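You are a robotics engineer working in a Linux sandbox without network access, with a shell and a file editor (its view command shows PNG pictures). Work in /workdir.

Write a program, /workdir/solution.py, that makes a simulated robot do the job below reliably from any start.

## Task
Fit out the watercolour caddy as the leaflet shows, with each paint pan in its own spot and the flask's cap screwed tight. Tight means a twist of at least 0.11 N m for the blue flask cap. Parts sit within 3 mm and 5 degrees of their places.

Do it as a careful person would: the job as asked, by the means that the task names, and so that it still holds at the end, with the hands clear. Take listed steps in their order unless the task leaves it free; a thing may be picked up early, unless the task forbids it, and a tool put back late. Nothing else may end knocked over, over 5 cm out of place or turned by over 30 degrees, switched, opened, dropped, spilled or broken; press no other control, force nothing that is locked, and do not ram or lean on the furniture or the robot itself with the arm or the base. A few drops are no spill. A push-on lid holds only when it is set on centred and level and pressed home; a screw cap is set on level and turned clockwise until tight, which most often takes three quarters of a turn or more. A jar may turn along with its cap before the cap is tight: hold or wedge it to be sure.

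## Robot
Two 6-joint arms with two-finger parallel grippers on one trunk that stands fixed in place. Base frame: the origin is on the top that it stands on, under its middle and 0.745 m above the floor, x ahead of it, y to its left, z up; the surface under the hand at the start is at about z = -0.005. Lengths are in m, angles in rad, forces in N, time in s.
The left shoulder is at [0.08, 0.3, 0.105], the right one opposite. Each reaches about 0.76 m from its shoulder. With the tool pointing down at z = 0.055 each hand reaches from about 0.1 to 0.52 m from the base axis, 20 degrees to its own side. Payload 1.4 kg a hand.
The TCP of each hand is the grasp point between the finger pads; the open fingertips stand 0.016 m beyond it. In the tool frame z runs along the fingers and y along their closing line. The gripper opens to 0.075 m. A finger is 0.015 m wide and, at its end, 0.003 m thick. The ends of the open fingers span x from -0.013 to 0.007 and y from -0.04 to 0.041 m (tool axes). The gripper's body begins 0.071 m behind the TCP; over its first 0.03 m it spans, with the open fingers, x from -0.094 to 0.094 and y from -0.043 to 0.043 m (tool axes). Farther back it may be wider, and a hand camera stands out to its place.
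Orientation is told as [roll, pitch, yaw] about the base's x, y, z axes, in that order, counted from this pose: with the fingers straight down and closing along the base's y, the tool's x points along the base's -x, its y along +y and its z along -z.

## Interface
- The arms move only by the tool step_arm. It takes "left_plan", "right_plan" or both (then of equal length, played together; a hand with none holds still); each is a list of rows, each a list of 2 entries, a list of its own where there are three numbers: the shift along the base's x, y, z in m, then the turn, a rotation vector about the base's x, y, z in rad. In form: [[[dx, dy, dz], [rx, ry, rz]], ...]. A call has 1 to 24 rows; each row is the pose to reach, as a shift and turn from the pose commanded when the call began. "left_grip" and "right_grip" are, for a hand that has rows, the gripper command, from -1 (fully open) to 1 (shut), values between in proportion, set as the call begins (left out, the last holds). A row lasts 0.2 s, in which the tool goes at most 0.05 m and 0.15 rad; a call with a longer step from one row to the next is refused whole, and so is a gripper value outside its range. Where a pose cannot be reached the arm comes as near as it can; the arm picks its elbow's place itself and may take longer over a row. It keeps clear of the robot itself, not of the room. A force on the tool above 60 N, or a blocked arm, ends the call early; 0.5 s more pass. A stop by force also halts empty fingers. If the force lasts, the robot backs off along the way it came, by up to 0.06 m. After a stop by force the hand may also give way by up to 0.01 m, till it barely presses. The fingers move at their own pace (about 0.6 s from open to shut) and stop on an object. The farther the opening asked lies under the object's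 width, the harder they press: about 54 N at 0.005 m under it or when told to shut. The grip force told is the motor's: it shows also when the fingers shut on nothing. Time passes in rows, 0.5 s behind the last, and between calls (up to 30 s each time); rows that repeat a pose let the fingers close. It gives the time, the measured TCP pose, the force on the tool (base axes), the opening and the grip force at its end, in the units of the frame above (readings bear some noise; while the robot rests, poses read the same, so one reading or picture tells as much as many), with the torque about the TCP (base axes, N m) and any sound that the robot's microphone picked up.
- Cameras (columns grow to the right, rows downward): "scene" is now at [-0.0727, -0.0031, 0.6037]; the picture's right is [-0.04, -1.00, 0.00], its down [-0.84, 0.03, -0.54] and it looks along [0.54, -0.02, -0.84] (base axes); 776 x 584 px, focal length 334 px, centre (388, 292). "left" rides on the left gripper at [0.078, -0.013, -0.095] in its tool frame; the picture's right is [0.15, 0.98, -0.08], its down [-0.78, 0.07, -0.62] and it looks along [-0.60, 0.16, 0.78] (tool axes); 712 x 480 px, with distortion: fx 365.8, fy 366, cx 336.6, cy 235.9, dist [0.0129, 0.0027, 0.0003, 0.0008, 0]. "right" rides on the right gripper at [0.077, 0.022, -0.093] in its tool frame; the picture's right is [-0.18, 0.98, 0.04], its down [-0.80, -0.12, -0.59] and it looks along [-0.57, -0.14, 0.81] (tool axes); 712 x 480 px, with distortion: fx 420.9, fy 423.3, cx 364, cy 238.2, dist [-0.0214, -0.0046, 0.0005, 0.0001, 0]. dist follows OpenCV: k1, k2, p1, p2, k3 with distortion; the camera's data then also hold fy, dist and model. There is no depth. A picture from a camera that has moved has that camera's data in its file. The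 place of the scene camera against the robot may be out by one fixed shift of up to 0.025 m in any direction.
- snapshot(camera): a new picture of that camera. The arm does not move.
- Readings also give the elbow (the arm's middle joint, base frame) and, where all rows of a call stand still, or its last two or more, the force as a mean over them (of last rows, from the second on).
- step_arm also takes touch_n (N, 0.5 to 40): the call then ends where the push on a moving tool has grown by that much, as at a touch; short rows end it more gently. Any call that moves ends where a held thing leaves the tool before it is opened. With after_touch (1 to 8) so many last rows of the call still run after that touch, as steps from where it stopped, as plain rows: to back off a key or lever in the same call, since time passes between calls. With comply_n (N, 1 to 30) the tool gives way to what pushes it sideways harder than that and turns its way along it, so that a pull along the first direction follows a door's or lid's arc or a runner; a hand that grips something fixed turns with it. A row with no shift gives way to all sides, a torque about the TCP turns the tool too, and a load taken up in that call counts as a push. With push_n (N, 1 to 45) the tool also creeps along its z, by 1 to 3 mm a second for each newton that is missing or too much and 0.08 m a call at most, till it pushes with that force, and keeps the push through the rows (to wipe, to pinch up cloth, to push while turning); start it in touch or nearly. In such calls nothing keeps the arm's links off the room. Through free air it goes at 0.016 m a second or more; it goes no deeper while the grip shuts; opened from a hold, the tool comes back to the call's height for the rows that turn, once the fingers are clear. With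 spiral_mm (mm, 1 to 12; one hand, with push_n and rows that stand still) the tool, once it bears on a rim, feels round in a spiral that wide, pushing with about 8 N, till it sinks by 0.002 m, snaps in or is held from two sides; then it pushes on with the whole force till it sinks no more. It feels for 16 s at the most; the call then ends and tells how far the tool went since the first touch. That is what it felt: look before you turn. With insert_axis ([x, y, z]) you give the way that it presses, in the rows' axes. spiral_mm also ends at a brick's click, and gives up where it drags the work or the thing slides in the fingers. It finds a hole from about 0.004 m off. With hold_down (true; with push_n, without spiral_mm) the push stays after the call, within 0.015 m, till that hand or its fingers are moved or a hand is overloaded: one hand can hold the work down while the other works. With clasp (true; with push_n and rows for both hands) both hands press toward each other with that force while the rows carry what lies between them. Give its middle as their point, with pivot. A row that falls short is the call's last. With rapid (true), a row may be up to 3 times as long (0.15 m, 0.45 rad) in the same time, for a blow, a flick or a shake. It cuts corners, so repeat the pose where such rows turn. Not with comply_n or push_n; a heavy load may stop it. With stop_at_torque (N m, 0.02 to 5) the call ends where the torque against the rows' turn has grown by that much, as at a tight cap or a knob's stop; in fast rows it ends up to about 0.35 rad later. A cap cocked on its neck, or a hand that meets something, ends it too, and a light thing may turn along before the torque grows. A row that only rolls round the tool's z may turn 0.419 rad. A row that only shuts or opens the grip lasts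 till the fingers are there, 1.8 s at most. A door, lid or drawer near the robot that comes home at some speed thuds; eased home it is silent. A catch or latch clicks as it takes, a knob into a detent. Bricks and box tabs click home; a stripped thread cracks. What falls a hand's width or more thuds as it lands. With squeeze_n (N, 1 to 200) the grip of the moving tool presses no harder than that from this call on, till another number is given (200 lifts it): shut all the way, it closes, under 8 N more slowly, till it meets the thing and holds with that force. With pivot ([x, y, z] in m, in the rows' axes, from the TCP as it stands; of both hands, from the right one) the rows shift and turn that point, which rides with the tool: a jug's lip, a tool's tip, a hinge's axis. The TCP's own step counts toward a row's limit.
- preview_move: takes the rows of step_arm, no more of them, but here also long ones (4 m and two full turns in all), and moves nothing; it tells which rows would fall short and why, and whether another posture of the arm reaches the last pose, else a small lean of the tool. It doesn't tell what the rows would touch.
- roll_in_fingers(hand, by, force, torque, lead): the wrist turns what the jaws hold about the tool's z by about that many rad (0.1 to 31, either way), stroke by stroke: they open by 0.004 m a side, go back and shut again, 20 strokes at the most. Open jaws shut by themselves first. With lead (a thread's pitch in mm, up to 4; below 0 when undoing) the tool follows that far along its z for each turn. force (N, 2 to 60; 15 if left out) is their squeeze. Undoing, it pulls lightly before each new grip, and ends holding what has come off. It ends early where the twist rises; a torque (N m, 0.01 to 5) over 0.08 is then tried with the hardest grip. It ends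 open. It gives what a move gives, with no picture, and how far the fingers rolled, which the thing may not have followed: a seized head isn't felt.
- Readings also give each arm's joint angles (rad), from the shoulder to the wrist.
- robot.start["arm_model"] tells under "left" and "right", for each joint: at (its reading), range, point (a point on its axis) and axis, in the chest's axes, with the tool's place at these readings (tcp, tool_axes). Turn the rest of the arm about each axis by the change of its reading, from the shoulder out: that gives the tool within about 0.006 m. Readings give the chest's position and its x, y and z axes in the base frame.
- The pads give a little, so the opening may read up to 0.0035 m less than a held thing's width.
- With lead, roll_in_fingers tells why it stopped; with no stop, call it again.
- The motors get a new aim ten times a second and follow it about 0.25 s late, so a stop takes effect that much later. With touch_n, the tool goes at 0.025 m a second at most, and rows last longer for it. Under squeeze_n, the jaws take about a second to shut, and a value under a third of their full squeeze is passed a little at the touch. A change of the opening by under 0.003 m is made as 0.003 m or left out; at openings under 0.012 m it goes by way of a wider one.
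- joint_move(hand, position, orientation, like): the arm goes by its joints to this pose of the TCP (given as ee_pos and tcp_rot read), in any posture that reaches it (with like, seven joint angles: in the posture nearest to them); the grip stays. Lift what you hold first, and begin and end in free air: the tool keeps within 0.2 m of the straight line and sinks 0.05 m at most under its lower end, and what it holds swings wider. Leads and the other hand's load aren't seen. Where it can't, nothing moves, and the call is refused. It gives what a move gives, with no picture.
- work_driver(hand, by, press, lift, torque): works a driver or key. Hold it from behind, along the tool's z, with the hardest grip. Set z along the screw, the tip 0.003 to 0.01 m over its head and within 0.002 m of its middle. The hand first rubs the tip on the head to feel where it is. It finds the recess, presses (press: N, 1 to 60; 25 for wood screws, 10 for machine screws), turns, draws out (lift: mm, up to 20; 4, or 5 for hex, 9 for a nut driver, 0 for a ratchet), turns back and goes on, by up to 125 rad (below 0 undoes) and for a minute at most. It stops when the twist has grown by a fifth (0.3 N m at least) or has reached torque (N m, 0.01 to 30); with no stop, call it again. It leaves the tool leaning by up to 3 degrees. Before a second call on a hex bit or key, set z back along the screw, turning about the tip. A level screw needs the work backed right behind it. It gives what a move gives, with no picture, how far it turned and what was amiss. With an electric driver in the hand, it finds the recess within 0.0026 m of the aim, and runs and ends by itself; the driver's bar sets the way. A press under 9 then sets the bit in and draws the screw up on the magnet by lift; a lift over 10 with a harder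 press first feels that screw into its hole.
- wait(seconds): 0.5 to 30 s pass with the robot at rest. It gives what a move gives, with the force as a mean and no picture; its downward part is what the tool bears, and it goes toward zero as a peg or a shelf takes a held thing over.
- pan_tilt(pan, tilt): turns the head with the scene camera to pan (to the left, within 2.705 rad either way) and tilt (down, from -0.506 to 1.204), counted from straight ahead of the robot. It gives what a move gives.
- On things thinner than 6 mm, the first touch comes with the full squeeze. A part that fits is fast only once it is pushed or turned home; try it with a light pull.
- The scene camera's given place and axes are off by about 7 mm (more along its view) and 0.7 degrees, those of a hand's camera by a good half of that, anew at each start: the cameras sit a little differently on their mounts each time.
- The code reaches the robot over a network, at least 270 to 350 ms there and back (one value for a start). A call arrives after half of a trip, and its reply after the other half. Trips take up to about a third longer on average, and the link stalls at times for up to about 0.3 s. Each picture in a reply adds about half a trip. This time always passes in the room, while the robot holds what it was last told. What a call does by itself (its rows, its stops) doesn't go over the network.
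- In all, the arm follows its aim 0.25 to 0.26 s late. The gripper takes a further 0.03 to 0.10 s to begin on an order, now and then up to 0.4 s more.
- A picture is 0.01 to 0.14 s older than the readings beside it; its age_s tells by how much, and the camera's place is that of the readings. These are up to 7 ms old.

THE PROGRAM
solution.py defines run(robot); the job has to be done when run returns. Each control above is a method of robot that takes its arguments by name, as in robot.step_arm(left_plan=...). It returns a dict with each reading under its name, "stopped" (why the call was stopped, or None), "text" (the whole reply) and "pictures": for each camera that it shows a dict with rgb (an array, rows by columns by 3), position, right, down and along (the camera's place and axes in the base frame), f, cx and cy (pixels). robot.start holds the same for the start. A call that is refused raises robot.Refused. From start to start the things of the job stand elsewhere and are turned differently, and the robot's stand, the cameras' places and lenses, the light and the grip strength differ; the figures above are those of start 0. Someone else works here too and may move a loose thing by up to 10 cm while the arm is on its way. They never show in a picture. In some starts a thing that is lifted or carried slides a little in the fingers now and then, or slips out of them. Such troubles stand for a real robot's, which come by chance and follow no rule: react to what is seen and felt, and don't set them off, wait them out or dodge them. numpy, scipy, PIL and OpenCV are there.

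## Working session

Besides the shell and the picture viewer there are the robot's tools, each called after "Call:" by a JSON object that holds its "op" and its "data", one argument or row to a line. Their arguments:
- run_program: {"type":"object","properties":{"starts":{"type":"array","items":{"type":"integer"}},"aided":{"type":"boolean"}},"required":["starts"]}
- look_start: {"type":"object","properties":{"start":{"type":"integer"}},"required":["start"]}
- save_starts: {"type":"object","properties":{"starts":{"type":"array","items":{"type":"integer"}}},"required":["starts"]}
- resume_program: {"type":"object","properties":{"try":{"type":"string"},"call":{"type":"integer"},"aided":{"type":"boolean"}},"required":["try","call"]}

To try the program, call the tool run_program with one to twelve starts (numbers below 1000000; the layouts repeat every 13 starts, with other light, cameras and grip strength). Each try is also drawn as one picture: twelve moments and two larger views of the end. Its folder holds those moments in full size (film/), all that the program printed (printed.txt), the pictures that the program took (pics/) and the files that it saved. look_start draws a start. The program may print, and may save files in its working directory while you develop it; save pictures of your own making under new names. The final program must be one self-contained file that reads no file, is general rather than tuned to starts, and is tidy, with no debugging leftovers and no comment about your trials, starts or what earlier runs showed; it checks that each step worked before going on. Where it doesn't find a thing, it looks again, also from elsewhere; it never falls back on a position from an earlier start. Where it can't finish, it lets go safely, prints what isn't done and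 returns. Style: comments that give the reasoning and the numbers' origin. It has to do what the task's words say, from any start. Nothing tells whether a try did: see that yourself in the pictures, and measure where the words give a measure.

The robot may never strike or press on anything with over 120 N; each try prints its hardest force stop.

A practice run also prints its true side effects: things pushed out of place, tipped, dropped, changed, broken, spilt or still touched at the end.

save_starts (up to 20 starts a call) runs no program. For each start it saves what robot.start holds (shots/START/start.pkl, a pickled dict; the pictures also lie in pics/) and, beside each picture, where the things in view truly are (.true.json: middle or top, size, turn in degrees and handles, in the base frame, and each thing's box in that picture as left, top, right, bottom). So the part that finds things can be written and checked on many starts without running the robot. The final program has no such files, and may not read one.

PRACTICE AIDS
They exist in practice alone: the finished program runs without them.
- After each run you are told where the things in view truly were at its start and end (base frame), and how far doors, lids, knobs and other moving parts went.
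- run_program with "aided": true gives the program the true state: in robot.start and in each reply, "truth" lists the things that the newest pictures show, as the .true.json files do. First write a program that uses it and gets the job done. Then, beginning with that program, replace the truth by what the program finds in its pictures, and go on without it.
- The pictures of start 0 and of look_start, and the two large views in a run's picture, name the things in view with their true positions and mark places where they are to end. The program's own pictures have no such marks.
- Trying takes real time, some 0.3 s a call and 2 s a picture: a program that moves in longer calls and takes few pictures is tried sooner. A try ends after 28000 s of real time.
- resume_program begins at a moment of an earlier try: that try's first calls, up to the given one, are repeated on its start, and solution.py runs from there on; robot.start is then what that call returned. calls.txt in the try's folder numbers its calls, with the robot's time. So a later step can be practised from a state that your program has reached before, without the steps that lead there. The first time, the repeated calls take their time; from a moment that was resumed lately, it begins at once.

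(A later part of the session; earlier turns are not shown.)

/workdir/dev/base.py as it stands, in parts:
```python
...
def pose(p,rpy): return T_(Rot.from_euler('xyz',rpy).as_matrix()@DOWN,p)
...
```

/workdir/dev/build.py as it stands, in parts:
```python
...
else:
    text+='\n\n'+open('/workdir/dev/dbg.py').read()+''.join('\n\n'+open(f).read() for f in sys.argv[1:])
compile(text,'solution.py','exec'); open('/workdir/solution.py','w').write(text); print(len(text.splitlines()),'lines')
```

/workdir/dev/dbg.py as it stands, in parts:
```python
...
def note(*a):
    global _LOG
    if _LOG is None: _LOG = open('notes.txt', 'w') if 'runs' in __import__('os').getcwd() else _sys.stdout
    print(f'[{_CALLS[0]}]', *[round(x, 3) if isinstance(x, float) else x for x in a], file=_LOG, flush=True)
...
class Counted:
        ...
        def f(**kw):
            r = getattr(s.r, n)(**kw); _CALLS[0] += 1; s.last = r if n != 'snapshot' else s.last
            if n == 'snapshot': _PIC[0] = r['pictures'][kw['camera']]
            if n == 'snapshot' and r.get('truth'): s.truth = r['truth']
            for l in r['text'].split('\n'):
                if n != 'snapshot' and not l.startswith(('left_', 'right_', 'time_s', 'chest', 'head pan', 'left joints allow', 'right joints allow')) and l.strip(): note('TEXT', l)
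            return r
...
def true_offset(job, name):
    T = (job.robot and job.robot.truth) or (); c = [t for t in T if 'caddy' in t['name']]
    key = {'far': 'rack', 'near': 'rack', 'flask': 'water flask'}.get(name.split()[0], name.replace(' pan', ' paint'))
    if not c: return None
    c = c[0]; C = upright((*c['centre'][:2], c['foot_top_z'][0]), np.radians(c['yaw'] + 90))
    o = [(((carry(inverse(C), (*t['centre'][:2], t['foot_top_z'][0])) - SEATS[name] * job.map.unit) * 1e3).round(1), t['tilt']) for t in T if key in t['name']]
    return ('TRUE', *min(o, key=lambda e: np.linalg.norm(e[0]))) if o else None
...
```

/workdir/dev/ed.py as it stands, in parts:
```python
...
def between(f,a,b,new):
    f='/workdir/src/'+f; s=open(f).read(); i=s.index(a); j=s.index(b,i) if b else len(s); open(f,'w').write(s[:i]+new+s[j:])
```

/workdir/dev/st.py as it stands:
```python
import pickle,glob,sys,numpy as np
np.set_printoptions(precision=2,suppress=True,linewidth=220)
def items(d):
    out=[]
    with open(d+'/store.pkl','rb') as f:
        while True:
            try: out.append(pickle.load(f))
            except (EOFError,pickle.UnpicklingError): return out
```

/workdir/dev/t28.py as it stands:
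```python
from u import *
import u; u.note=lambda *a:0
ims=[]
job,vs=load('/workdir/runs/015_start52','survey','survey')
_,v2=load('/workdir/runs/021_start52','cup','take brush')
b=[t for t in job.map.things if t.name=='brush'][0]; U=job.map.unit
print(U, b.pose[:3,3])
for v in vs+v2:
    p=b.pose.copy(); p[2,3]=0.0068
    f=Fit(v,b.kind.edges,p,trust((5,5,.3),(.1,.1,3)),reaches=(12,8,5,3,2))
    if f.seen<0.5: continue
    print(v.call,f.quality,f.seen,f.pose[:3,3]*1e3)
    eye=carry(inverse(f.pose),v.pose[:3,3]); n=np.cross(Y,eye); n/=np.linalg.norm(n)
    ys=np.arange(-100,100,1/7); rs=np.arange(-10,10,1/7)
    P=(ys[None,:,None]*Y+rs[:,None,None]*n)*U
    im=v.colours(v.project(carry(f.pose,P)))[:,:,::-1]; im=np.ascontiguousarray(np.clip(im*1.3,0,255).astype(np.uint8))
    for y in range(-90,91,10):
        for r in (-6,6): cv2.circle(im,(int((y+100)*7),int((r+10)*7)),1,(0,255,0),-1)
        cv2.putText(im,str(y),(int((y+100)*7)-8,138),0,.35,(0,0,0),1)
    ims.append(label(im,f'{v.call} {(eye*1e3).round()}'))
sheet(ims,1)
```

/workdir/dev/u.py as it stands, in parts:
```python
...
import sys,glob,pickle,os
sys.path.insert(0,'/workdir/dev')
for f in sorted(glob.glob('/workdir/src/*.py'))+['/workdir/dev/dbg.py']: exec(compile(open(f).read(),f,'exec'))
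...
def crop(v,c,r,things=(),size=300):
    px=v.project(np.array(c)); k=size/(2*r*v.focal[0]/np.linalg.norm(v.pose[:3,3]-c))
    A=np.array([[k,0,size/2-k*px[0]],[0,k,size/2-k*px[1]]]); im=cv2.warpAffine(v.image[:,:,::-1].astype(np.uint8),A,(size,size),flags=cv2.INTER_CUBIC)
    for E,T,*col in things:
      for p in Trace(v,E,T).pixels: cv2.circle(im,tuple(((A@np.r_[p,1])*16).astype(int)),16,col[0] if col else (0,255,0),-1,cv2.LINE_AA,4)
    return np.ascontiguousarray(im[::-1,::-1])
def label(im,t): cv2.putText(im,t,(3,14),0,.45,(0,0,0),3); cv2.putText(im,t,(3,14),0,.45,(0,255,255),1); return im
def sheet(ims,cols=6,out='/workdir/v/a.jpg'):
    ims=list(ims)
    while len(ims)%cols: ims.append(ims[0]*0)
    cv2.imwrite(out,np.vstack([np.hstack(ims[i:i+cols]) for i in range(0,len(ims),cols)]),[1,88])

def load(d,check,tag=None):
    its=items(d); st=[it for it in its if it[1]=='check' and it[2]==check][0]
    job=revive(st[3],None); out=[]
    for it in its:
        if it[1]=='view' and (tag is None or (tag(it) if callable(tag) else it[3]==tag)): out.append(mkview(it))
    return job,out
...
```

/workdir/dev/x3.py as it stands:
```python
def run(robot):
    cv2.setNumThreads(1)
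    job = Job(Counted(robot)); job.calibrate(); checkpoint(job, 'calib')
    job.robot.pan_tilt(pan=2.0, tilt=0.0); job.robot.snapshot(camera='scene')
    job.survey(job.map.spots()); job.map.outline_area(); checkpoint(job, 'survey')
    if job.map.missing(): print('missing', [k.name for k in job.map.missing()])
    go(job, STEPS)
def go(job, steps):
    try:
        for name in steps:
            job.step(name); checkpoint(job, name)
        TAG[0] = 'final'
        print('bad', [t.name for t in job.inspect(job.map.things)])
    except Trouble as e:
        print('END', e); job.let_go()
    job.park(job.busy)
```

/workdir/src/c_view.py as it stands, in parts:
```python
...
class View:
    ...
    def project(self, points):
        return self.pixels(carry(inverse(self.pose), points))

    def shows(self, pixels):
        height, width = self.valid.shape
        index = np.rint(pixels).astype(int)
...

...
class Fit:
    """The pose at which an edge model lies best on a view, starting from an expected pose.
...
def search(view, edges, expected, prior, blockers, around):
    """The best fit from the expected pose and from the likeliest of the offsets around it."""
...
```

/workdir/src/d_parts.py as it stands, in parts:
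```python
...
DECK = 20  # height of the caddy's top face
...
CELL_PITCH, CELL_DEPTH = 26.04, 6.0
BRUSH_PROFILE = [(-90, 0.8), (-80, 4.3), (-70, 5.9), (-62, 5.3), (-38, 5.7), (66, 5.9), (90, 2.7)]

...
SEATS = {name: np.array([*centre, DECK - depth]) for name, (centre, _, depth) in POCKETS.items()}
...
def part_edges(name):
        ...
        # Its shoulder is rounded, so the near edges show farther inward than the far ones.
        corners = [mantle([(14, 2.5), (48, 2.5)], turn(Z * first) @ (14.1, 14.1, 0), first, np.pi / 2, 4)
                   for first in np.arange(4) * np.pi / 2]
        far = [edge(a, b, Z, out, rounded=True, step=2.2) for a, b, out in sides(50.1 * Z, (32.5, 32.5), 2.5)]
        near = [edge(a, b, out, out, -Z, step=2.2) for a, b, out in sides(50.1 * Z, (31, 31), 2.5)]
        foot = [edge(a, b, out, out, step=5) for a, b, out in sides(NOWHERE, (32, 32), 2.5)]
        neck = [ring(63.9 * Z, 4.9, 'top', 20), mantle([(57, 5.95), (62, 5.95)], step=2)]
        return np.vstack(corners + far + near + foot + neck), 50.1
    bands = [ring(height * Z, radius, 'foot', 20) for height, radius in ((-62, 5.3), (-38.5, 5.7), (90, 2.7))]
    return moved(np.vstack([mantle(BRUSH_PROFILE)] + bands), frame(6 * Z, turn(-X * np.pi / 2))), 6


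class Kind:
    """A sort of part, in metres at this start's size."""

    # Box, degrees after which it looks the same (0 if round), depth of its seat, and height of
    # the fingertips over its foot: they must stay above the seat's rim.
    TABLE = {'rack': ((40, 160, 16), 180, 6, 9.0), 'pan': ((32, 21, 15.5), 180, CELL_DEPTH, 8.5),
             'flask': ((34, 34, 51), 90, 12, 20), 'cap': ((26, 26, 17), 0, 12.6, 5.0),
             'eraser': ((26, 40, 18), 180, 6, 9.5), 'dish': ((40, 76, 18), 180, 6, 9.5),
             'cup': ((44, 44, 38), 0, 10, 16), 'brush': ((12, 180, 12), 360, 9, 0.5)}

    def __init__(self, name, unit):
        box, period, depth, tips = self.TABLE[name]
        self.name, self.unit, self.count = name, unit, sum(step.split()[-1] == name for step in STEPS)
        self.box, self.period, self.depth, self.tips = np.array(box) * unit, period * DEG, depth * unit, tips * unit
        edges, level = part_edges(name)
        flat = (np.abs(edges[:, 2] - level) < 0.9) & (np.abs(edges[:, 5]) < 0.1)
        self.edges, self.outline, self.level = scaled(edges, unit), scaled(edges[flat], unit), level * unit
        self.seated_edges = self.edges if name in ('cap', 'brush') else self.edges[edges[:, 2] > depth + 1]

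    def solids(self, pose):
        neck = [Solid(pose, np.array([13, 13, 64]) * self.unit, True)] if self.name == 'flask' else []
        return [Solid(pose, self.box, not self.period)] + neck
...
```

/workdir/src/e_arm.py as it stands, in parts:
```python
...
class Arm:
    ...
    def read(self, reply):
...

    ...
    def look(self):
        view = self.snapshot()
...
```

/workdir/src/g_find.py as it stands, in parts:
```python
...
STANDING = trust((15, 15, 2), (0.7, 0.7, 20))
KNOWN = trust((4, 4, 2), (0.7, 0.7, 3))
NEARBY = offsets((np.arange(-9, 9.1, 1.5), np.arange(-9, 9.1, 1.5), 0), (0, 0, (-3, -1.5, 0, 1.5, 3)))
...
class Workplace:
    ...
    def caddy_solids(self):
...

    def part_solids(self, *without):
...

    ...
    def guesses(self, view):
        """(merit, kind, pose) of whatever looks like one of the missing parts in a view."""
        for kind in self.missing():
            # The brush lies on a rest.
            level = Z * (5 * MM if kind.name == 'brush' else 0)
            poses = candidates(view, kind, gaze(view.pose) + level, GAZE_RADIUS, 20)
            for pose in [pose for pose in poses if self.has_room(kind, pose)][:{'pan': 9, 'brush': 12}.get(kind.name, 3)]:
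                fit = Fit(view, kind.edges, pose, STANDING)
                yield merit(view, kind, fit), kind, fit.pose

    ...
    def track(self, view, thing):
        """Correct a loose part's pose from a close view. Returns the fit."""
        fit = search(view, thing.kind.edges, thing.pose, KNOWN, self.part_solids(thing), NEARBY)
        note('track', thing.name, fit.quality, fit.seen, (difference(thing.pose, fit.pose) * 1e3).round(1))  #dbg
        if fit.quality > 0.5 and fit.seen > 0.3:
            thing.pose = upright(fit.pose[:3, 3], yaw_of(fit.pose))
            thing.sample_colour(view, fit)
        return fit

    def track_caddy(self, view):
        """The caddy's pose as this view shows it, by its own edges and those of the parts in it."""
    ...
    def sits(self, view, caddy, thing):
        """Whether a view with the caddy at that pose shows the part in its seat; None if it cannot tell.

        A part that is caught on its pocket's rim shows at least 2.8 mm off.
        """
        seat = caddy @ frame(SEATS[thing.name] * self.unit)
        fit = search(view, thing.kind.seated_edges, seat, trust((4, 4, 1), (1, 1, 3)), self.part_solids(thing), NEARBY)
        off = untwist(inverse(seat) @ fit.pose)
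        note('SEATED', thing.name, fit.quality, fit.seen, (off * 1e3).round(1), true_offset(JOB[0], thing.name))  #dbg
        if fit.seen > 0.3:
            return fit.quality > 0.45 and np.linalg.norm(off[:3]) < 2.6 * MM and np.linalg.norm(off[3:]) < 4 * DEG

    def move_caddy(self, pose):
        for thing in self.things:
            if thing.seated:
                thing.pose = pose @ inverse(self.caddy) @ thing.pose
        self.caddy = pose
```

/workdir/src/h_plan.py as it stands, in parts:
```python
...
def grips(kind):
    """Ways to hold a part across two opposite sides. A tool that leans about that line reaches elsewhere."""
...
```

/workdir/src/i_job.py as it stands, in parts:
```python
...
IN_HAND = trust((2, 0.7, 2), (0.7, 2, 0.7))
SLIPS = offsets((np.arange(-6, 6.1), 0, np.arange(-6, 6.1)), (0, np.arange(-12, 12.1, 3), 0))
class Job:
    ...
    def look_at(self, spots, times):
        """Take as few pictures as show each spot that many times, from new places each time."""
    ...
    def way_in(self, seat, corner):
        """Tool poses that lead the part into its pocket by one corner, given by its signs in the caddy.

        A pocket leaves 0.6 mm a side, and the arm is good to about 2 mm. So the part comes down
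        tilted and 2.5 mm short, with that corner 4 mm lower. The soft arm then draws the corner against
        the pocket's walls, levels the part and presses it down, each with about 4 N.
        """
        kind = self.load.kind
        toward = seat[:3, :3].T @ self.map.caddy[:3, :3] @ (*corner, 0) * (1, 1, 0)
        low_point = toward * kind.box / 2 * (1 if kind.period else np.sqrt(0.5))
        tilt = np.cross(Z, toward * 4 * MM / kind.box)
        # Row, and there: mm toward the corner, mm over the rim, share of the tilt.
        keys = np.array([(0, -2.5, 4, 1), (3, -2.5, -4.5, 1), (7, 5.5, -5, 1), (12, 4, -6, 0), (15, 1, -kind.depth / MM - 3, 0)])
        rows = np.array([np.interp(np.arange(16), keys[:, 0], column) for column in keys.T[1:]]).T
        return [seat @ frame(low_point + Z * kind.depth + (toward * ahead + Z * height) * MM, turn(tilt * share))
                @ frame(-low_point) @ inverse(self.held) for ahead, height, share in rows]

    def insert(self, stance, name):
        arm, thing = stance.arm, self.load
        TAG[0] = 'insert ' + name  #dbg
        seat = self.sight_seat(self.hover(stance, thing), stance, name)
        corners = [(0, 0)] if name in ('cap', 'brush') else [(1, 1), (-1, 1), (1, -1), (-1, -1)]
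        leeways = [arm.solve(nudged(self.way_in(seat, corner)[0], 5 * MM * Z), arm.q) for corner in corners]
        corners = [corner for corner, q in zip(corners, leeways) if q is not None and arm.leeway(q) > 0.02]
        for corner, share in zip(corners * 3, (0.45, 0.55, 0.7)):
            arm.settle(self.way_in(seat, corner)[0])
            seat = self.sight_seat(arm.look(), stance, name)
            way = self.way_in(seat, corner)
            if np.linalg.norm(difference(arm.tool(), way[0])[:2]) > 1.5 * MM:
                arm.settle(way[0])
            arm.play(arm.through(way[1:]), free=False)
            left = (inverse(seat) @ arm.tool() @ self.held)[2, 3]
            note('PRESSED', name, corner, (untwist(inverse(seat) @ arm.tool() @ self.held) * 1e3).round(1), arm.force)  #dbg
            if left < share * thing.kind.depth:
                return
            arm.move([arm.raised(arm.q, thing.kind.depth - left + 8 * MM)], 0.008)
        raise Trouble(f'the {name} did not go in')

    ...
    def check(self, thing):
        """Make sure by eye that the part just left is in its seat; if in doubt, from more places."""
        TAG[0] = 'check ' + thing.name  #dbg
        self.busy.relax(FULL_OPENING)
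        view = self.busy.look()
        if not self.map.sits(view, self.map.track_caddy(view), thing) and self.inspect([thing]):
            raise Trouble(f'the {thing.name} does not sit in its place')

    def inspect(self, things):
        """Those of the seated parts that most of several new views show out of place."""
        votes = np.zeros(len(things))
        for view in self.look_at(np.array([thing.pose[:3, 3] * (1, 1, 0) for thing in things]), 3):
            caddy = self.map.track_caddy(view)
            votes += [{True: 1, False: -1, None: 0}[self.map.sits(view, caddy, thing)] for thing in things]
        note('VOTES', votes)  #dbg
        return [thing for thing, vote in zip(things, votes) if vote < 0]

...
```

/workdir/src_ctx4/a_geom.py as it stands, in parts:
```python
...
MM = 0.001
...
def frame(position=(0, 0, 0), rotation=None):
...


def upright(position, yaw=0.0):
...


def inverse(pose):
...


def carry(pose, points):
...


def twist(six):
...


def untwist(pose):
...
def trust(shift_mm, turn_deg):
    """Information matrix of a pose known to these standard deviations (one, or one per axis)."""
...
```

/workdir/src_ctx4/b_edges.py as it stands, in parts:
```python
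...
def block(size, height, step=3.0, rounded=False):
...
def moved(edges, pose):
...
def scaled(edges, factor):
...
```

View /workdir/v/a.jpg

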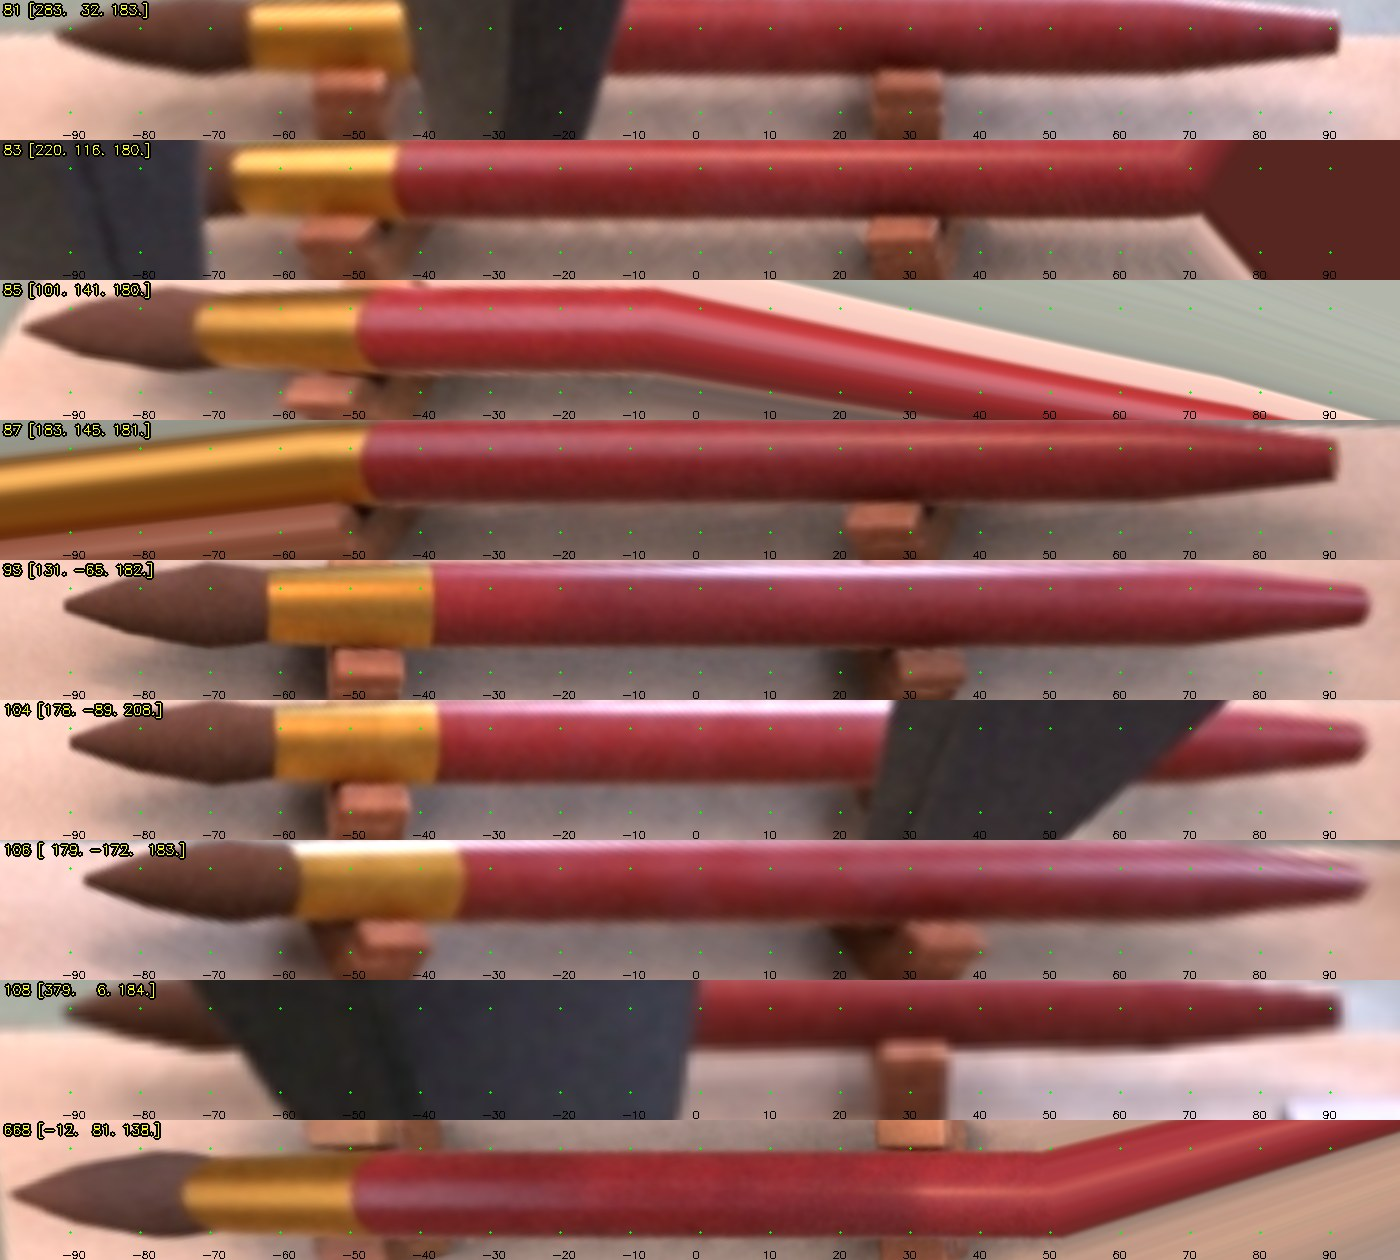

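```bash
cd /workdir && python3 - <<'E'
s=open('dev/t28.py').read()
s=s.replace("eye=carry(inverse(f.pose),v.pose[:3,3]);","eye=carry(inverse(f.pose),v.pose[:3,3])-6*U*Z;").replace("rs[:,None,None]*n)*U","rs[:,None,None]*n+6*Z)*U")
s=s.replace("    for y in range(-90,91,10):","""    g=np.linalg.norm(np.gradient(cv2.blur(im.astype(np.float32),(9,1)),axis=0),axis=2); out=[]
    for y in (-88,-85,-80,-75,-70,-65,-60,-50,-42,-30,-15,0,15,45,55,65,70,75,80,85,88):
        c=g[:,int((y+100)*7)]; r=np.interp(y,*np.array(BRUSH_PROFILE).T); w=lambda s: rs[(c*(abs(rs-s*r)<1.3)).argmax()]
        out.append((w(1)-w(-1))/2 if v.shows(v.project(carry(f.pose,np.array([0,y,6])*U))) else np.nan)
    R.append(out)
    for y in range(-90,91,10):""").replace("ims=[]","ims=[];R=[]")+"print(np.nanmedian(R,0).round(1))\n"
open('dev/t28.py','w').write(s)
E
python3 dev/t28.py | tail -2
```

```text
668 0.8963141441345215 0.756578947368421 [495.29 337.16   6.72]
[1.4 2.6 4.2 5.1 5.9 5.5 4.9 5.8 5.9 5.8 5.8 5.8 5.6 5.4 5.4 5.3 4.7 4.3 4.  3.3 3. ]
```

View /workdir/v/a.jpg

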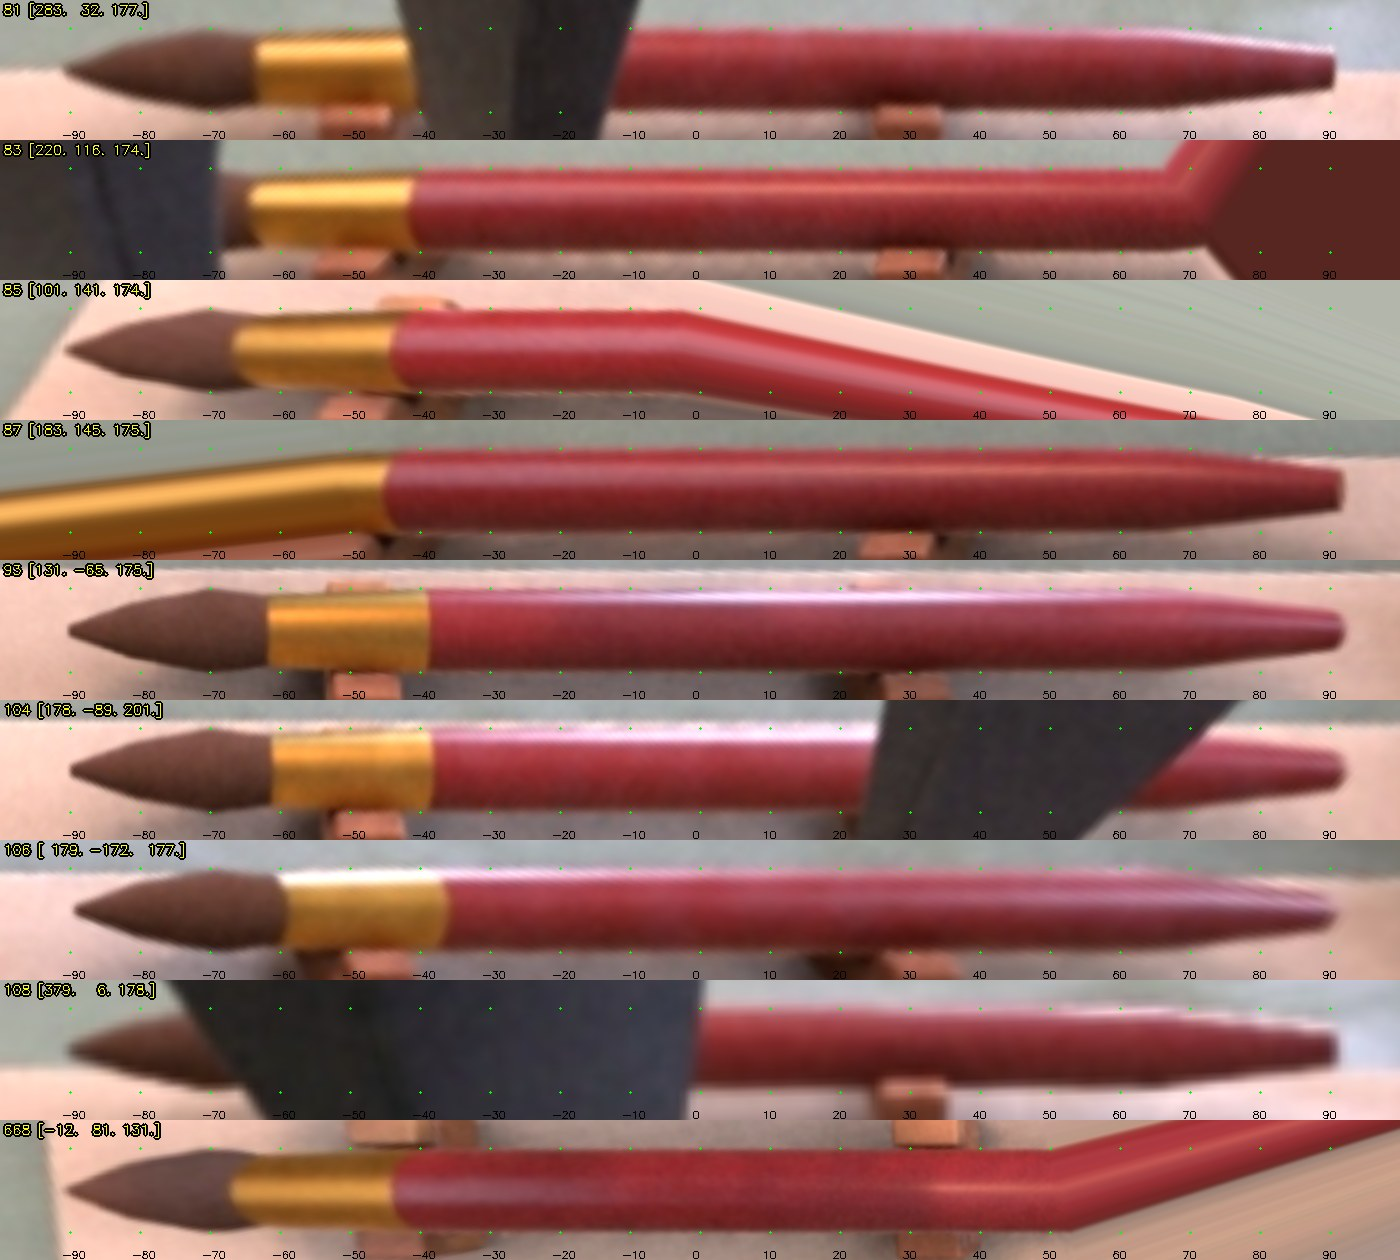

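```bash
cd /workdir && python3 - <<'E'
import sys; sys.path.insert(0,'/workdir/dev'); from ed import *
sub('d_parts.py',"[(-90, 0.8), (-80, 4.3), (-70, 5.9), (-62, 5.3), (-38, 5.7), (66, 5.9), (90, 2.7)]","[(-90, 0.6), (-80, 4.2), (-70, 5.9), (-63, 5.2), (-40, 5.9), (66, 5.4), (90, 2.7)]")
sub('d_parts.py',"((-62, 5.3), (-38.5, 5.7), (90, 2.7))","((-63, 5.2), (-40, 5.9), (90, 2.7))")
E
cat > dev/t29.py <<'E'
from u import *
import u
job,vs=load('/workdir/runs/021_start52','cup',lambda it:'brush' in it[3])
b=[t for t in job.map.things if t.name=='brush'][0]; U=job.map.unit; M=job.map
g=[g for g in grips(b.kind) if g.label==(3,0)][0]
M.track(vs[0],b); print(b.pose[:3,3]*1e3)
ims=[]
for v in vs[1:]:
    c=M.track_caddy(v); seat=c@frame(SEATS['brush']*U)
    T={t['name']:t for t in v.truth}; C=T['walnut watercolour caddy']; C=upright((*C['centre'][:2],C['foot_top_z'][0]),np.radians(C['yaw']+90))
    print('  true',(carry(inverse(C),T['red wash brush']['centre'])-SEATS['brush']*U-6*U*Z)*1e3,T['red wash brush']['tilt'])
    if 'insert' in v.tag:
        held=twist(np.array([-.1,0,-1.3,0,-.4,0])*1e-3)@inverse(g.tool)
        f=search(v,moved(b.kind.edges,held),v.tool,IN_HAND,(),SLIPS); print('  held',f.quality,untwist(inverse(v.tool)@f.pose)*1e3,'rel',untwist(inverse(seat)@f.pose@held)*1e3, np.sqrt(np.diag(np.linalg.inv(f.information+IN_HAND)))*1e3)
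    else: b.name='brush'; M.sits(v,c,b)
    E=[(moved(scaled(block(s.size[:2]/U,s.size[2]/U,1.5),U),inverse(M.caddy)@s.pose),c) for s in M.caddy_solids()[1:]]
    E=[(e[e[:,2]>DECK*U],p) for e,p in E]
ims=[crop(v,carry(c,np.array([-91,y,28])*U),.025,E,450) for y in (-94,-30,50)]
_,vs=load('/workdir/runs/021_start52','cup',lambda it:it[3] in('check dish','check eraser','check cup','final'))
for v in vs:
    c=M.track_caddy(v)
    for y in (-94,50,94):
        p=carry(c,np.array([-91,y,28])*U)
        if v.shows(v.project(p)) and len(ims)<12: ims.append(label(crop(v,p,.025,[(e,c) for e,_ in E],450),f'{v.call} {y}'))
sheet(ims,4)
E
python3 dev/t29.py | grep -v caddy | head -20
```

```text
[0] track brush 0.802 0.747 [-3.2 -2.6  2.4  3.6 -0.4 26.4]
[495.15 334.21   8.1 ]
  true [-0.62  4.55 30.13] 90
  held 0.9484789967536926 [  0.38   0.17   3.    -0.39 -28.26  -1.05] rel [ -0.31  -0.22  25.38 -21.41  -0.49  -3.55] [ 1.46  0.16  0.8  12.07 19.71  3.13]
  true [-0.5   3.55 14.13] 88
  held 0.7985475063323975 [  0.1    0.12   2.59  -0.14 -12.73  -3.72] rel [ -0.53  -1.    11.09 -52.44   5.8    1.82] [ 1.51  0.17  0.86 12.07 19.24  3.04]
  true [0.61 2.68 2.13] 93
[0] SEATED brush 0.738 0.753 [ 0.1  0.1 -1.3 23.9 -1.1  5.4] None
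```

View /workdir/v/a.jpg

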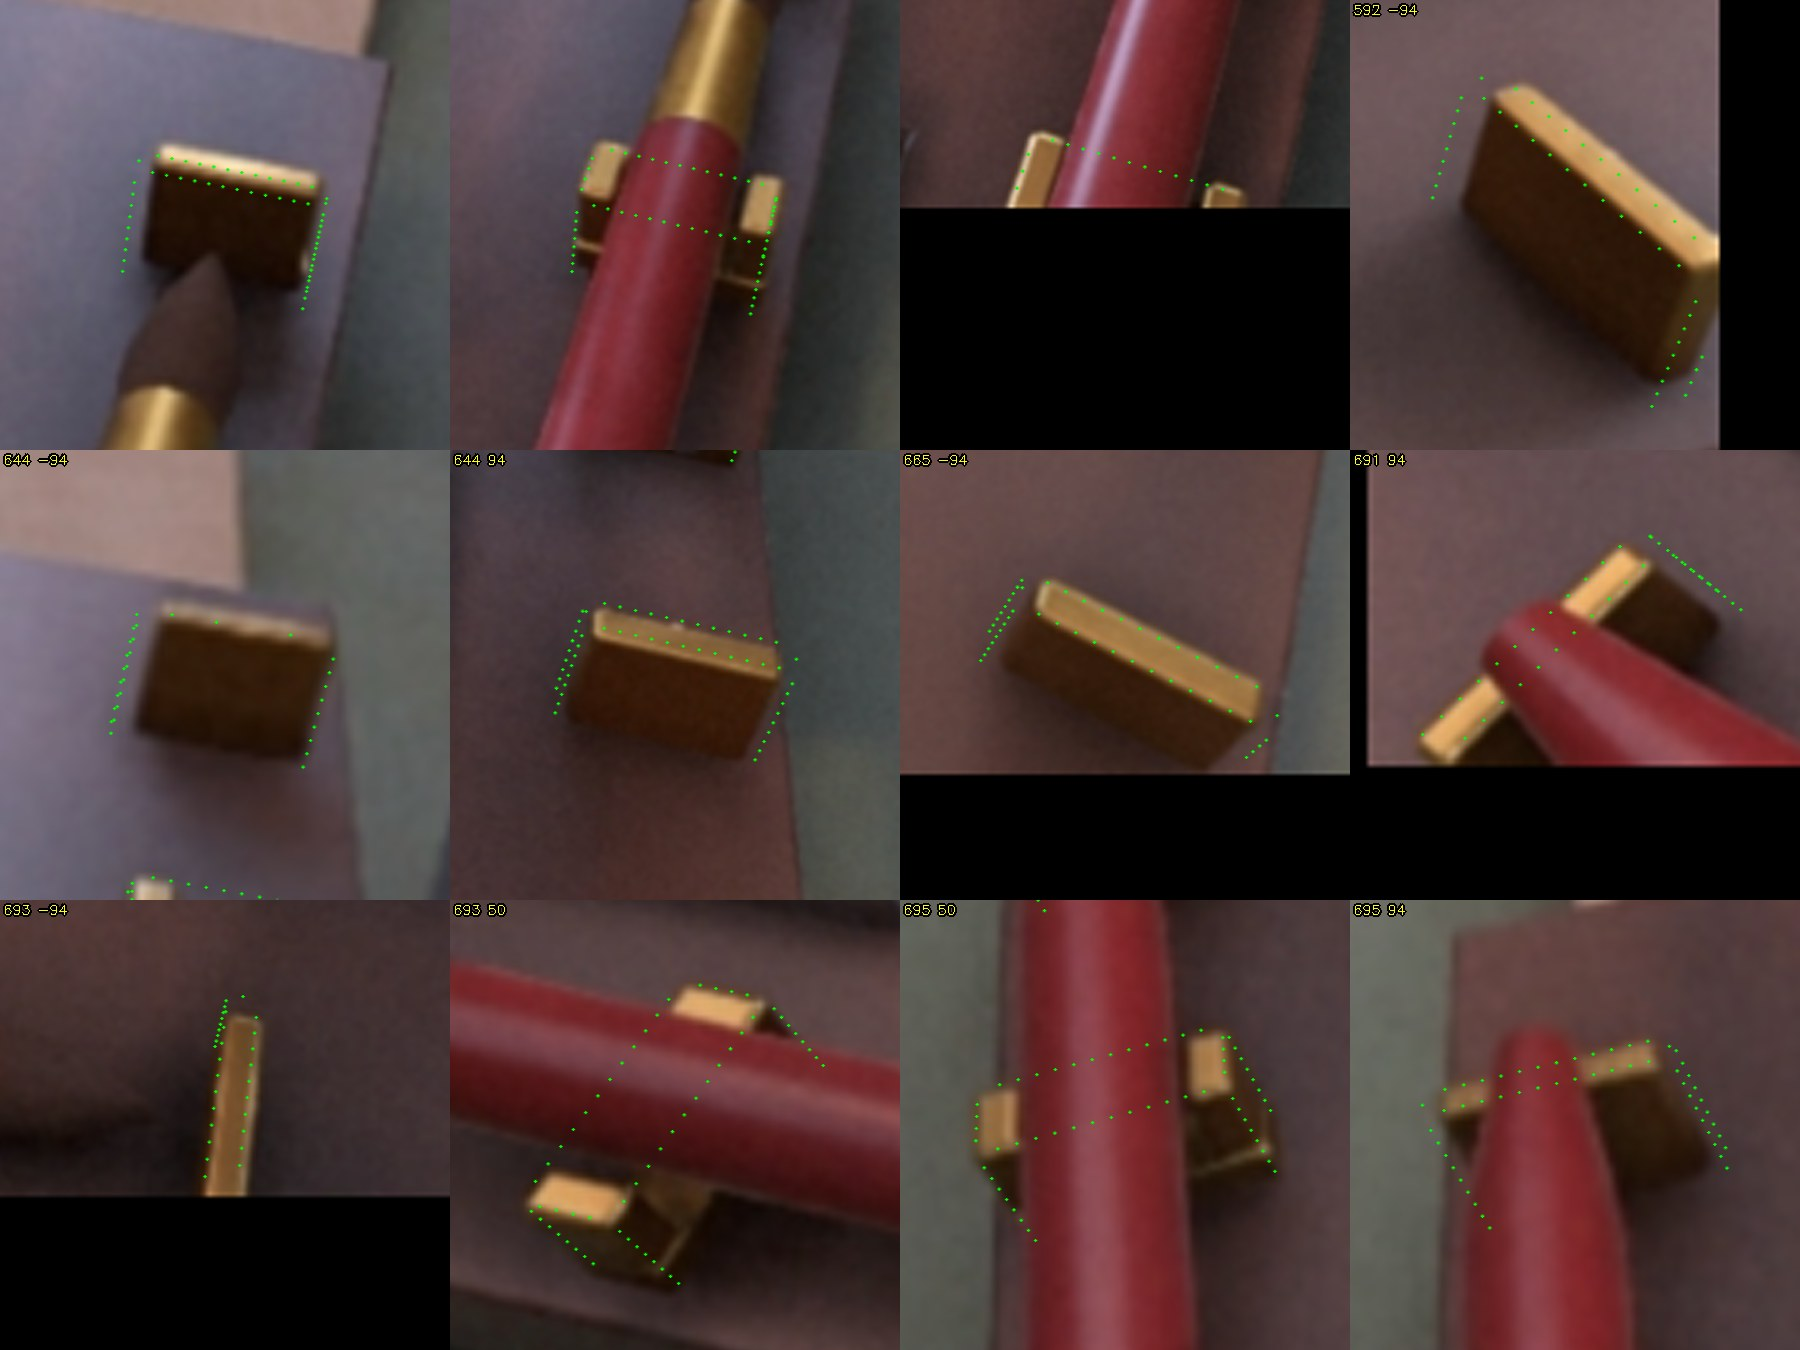

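```bash
cd /workdir && python3 - <<'E'
import sys; sys.path.insert(0,'/workdir/dev'); from ed import *
sub('d_parts.py',"(-70, 5.9), (-63, 5.2), (-40, 5.9), (66, 5.4), (90, 2.7)]","(-70, 5.8), (-63, 5.2), (-40, 5.7), (66, 5.5), (90, 2.7)]")
sub('d_parts.py',"((-63, 5.2), (-40, 5.9), (90, 2.7))","((-63, 5.2), (-40, 5.7), (90, 2.7))")
sub('d_parts.py',"360, 9, 0.5)","360, 6, 0.5)")
sub('d_parts.py',"""> depth + 1]
""","""> depth + 1]
        # The brush has 2.5 mm of play at either end. It is too thin for a picture to tell its height and slope.
        self.play, self.steady = (2.5, trust((99, 99, 0.3), (0.3, 0.3, 99))) if name == 'brush' else (0, 0)
""")
sub('g_find.py',"thing.pose, KNOWN, self.part_solids(thing), NEARBY)","thing.pose, KNOWN + thing.kind.steady, self.part_solids(thing), NEARBY)")
sub('g_find.py',"fit = Fit(view, kind.edges, pose, STANDING)","fit = Fit(view, kind.edges, pose, STANDING + kind.steady)")
sub('g_find.py',"Z * (5 * MM if kind.name == 'brush' else 0)","Z * (6.5 * self.unit if kind.name == 'brush' else 0)")
between('g_find.py',"        off = untwist(inverse(seat) @ fit.pose)","    def move_caddy","""        if fit.seen > 0.3:
            points = fit.trace.points
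            off = np.percentile(np.linalg.norm(carry(fit.pose, points) - carry(seat, points), axis=1), 80)
            note('SEATED', thing.name, fit.quality, fit.seen, 'off', off * 1e3, (untwist(inverse(seat) @ fit.pose) * 1e3).round(1), true_offset(JOB[0], thing.name))  #dbg
            return bool(fit.quality > 0.4 and off < (2.5 + 0.4 * thing.kind.play) * MM)

""")
sub('i_job.py',"tilt = np.cross(Z, toward * 4 * MM / kind.box)","tilt = np.cross(Z, toward * 4 * (1 + kind.play) * MM / kind.box)")
sub('i_job.py',"""        rows = np.array([np.interp(np.arange(16)""","""        keys[:4, 1] += np.sign(keys[:4, 1]) * kind.play
        rows = np.array([np.interp(np.arange(16)""")
sub('i_job.py',"corners = [(0, 0)] if name in ('cap', 'brush') else [(1, 1), (-1, 1), (1, -1), (-1, -1)]","corners = {'cap': [(0, 0)], 'brush': [(0, 1), (0, -1)]}.get(name, [(1, 1), (-1, -1), (-1, 1), (1, -1)])")
sub('i_job.py',"""        view = self.busy.look()
        if not self.map.sits(view, self.map.track_caddy(view), thing) and self.inspect([thing]):""","""        view = self.busy.look()
        # From where the hand left it, the brush shows with one end only.
        if (thing.name == 'brush' or not self.map.sits(view, self.map.track_caddy(view), thing)) and self.inspect([thing]):""")
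sub('i_job.py',"""        for view in self.look_at(np.array([thing.pose[:3, 3] * (1, 1, 0) for thing in things]), 3):""","""        ends = np.vstack([carry(thing.pose, np.outer((-0.4, 0.4), Y * thing.kind.box)) for thing in things])
        for view in self.look_at(ends, 3):""")
s=open('dev/dbg.py').read()
s=s.replace("t['foot_top_z'][0])) - SEATS","t['foot_top_z'][0] if name != 'brush' else t['centre'][2] - 6 * job.map.unit)) - SEATS")
open('dev/dbg.py','w').write(s)
E
python3 dev/build.py dev/x3.py
cat > dev/sumr.py <<'E'
import sys,glob,re
for d in sorted(glob.glob(f'/workdir/runs/{sys.argv[1]}_*'),key=lambda d:int(d.split('start')[1])):
    L=open(d+'/notes.txt').read().split('\n')
    pr=[l for l in L if 'PRESSED' in l]; names=[re.search(r'PRESSED (.*?) \(',l)[1] for l in pr]
    print('==',d.split('/')[-1],'routes',sum('ROUTE' in l for l in L),'presses',len(pr),'repeated',sorted({n for n in names if names.count(n)>1}),'turns',sum('TURN' in l for l in L),[l for l in L if 'CHECKPOINT' in l][-1:])
    for l in L:
        if re.search('TROUBLE|STOP|TEXT',l): print('   ',l[:170])
    print('   ',[l for l in L if 'VOTES' in l][-1:])
E
```

```text
1651 lines
```

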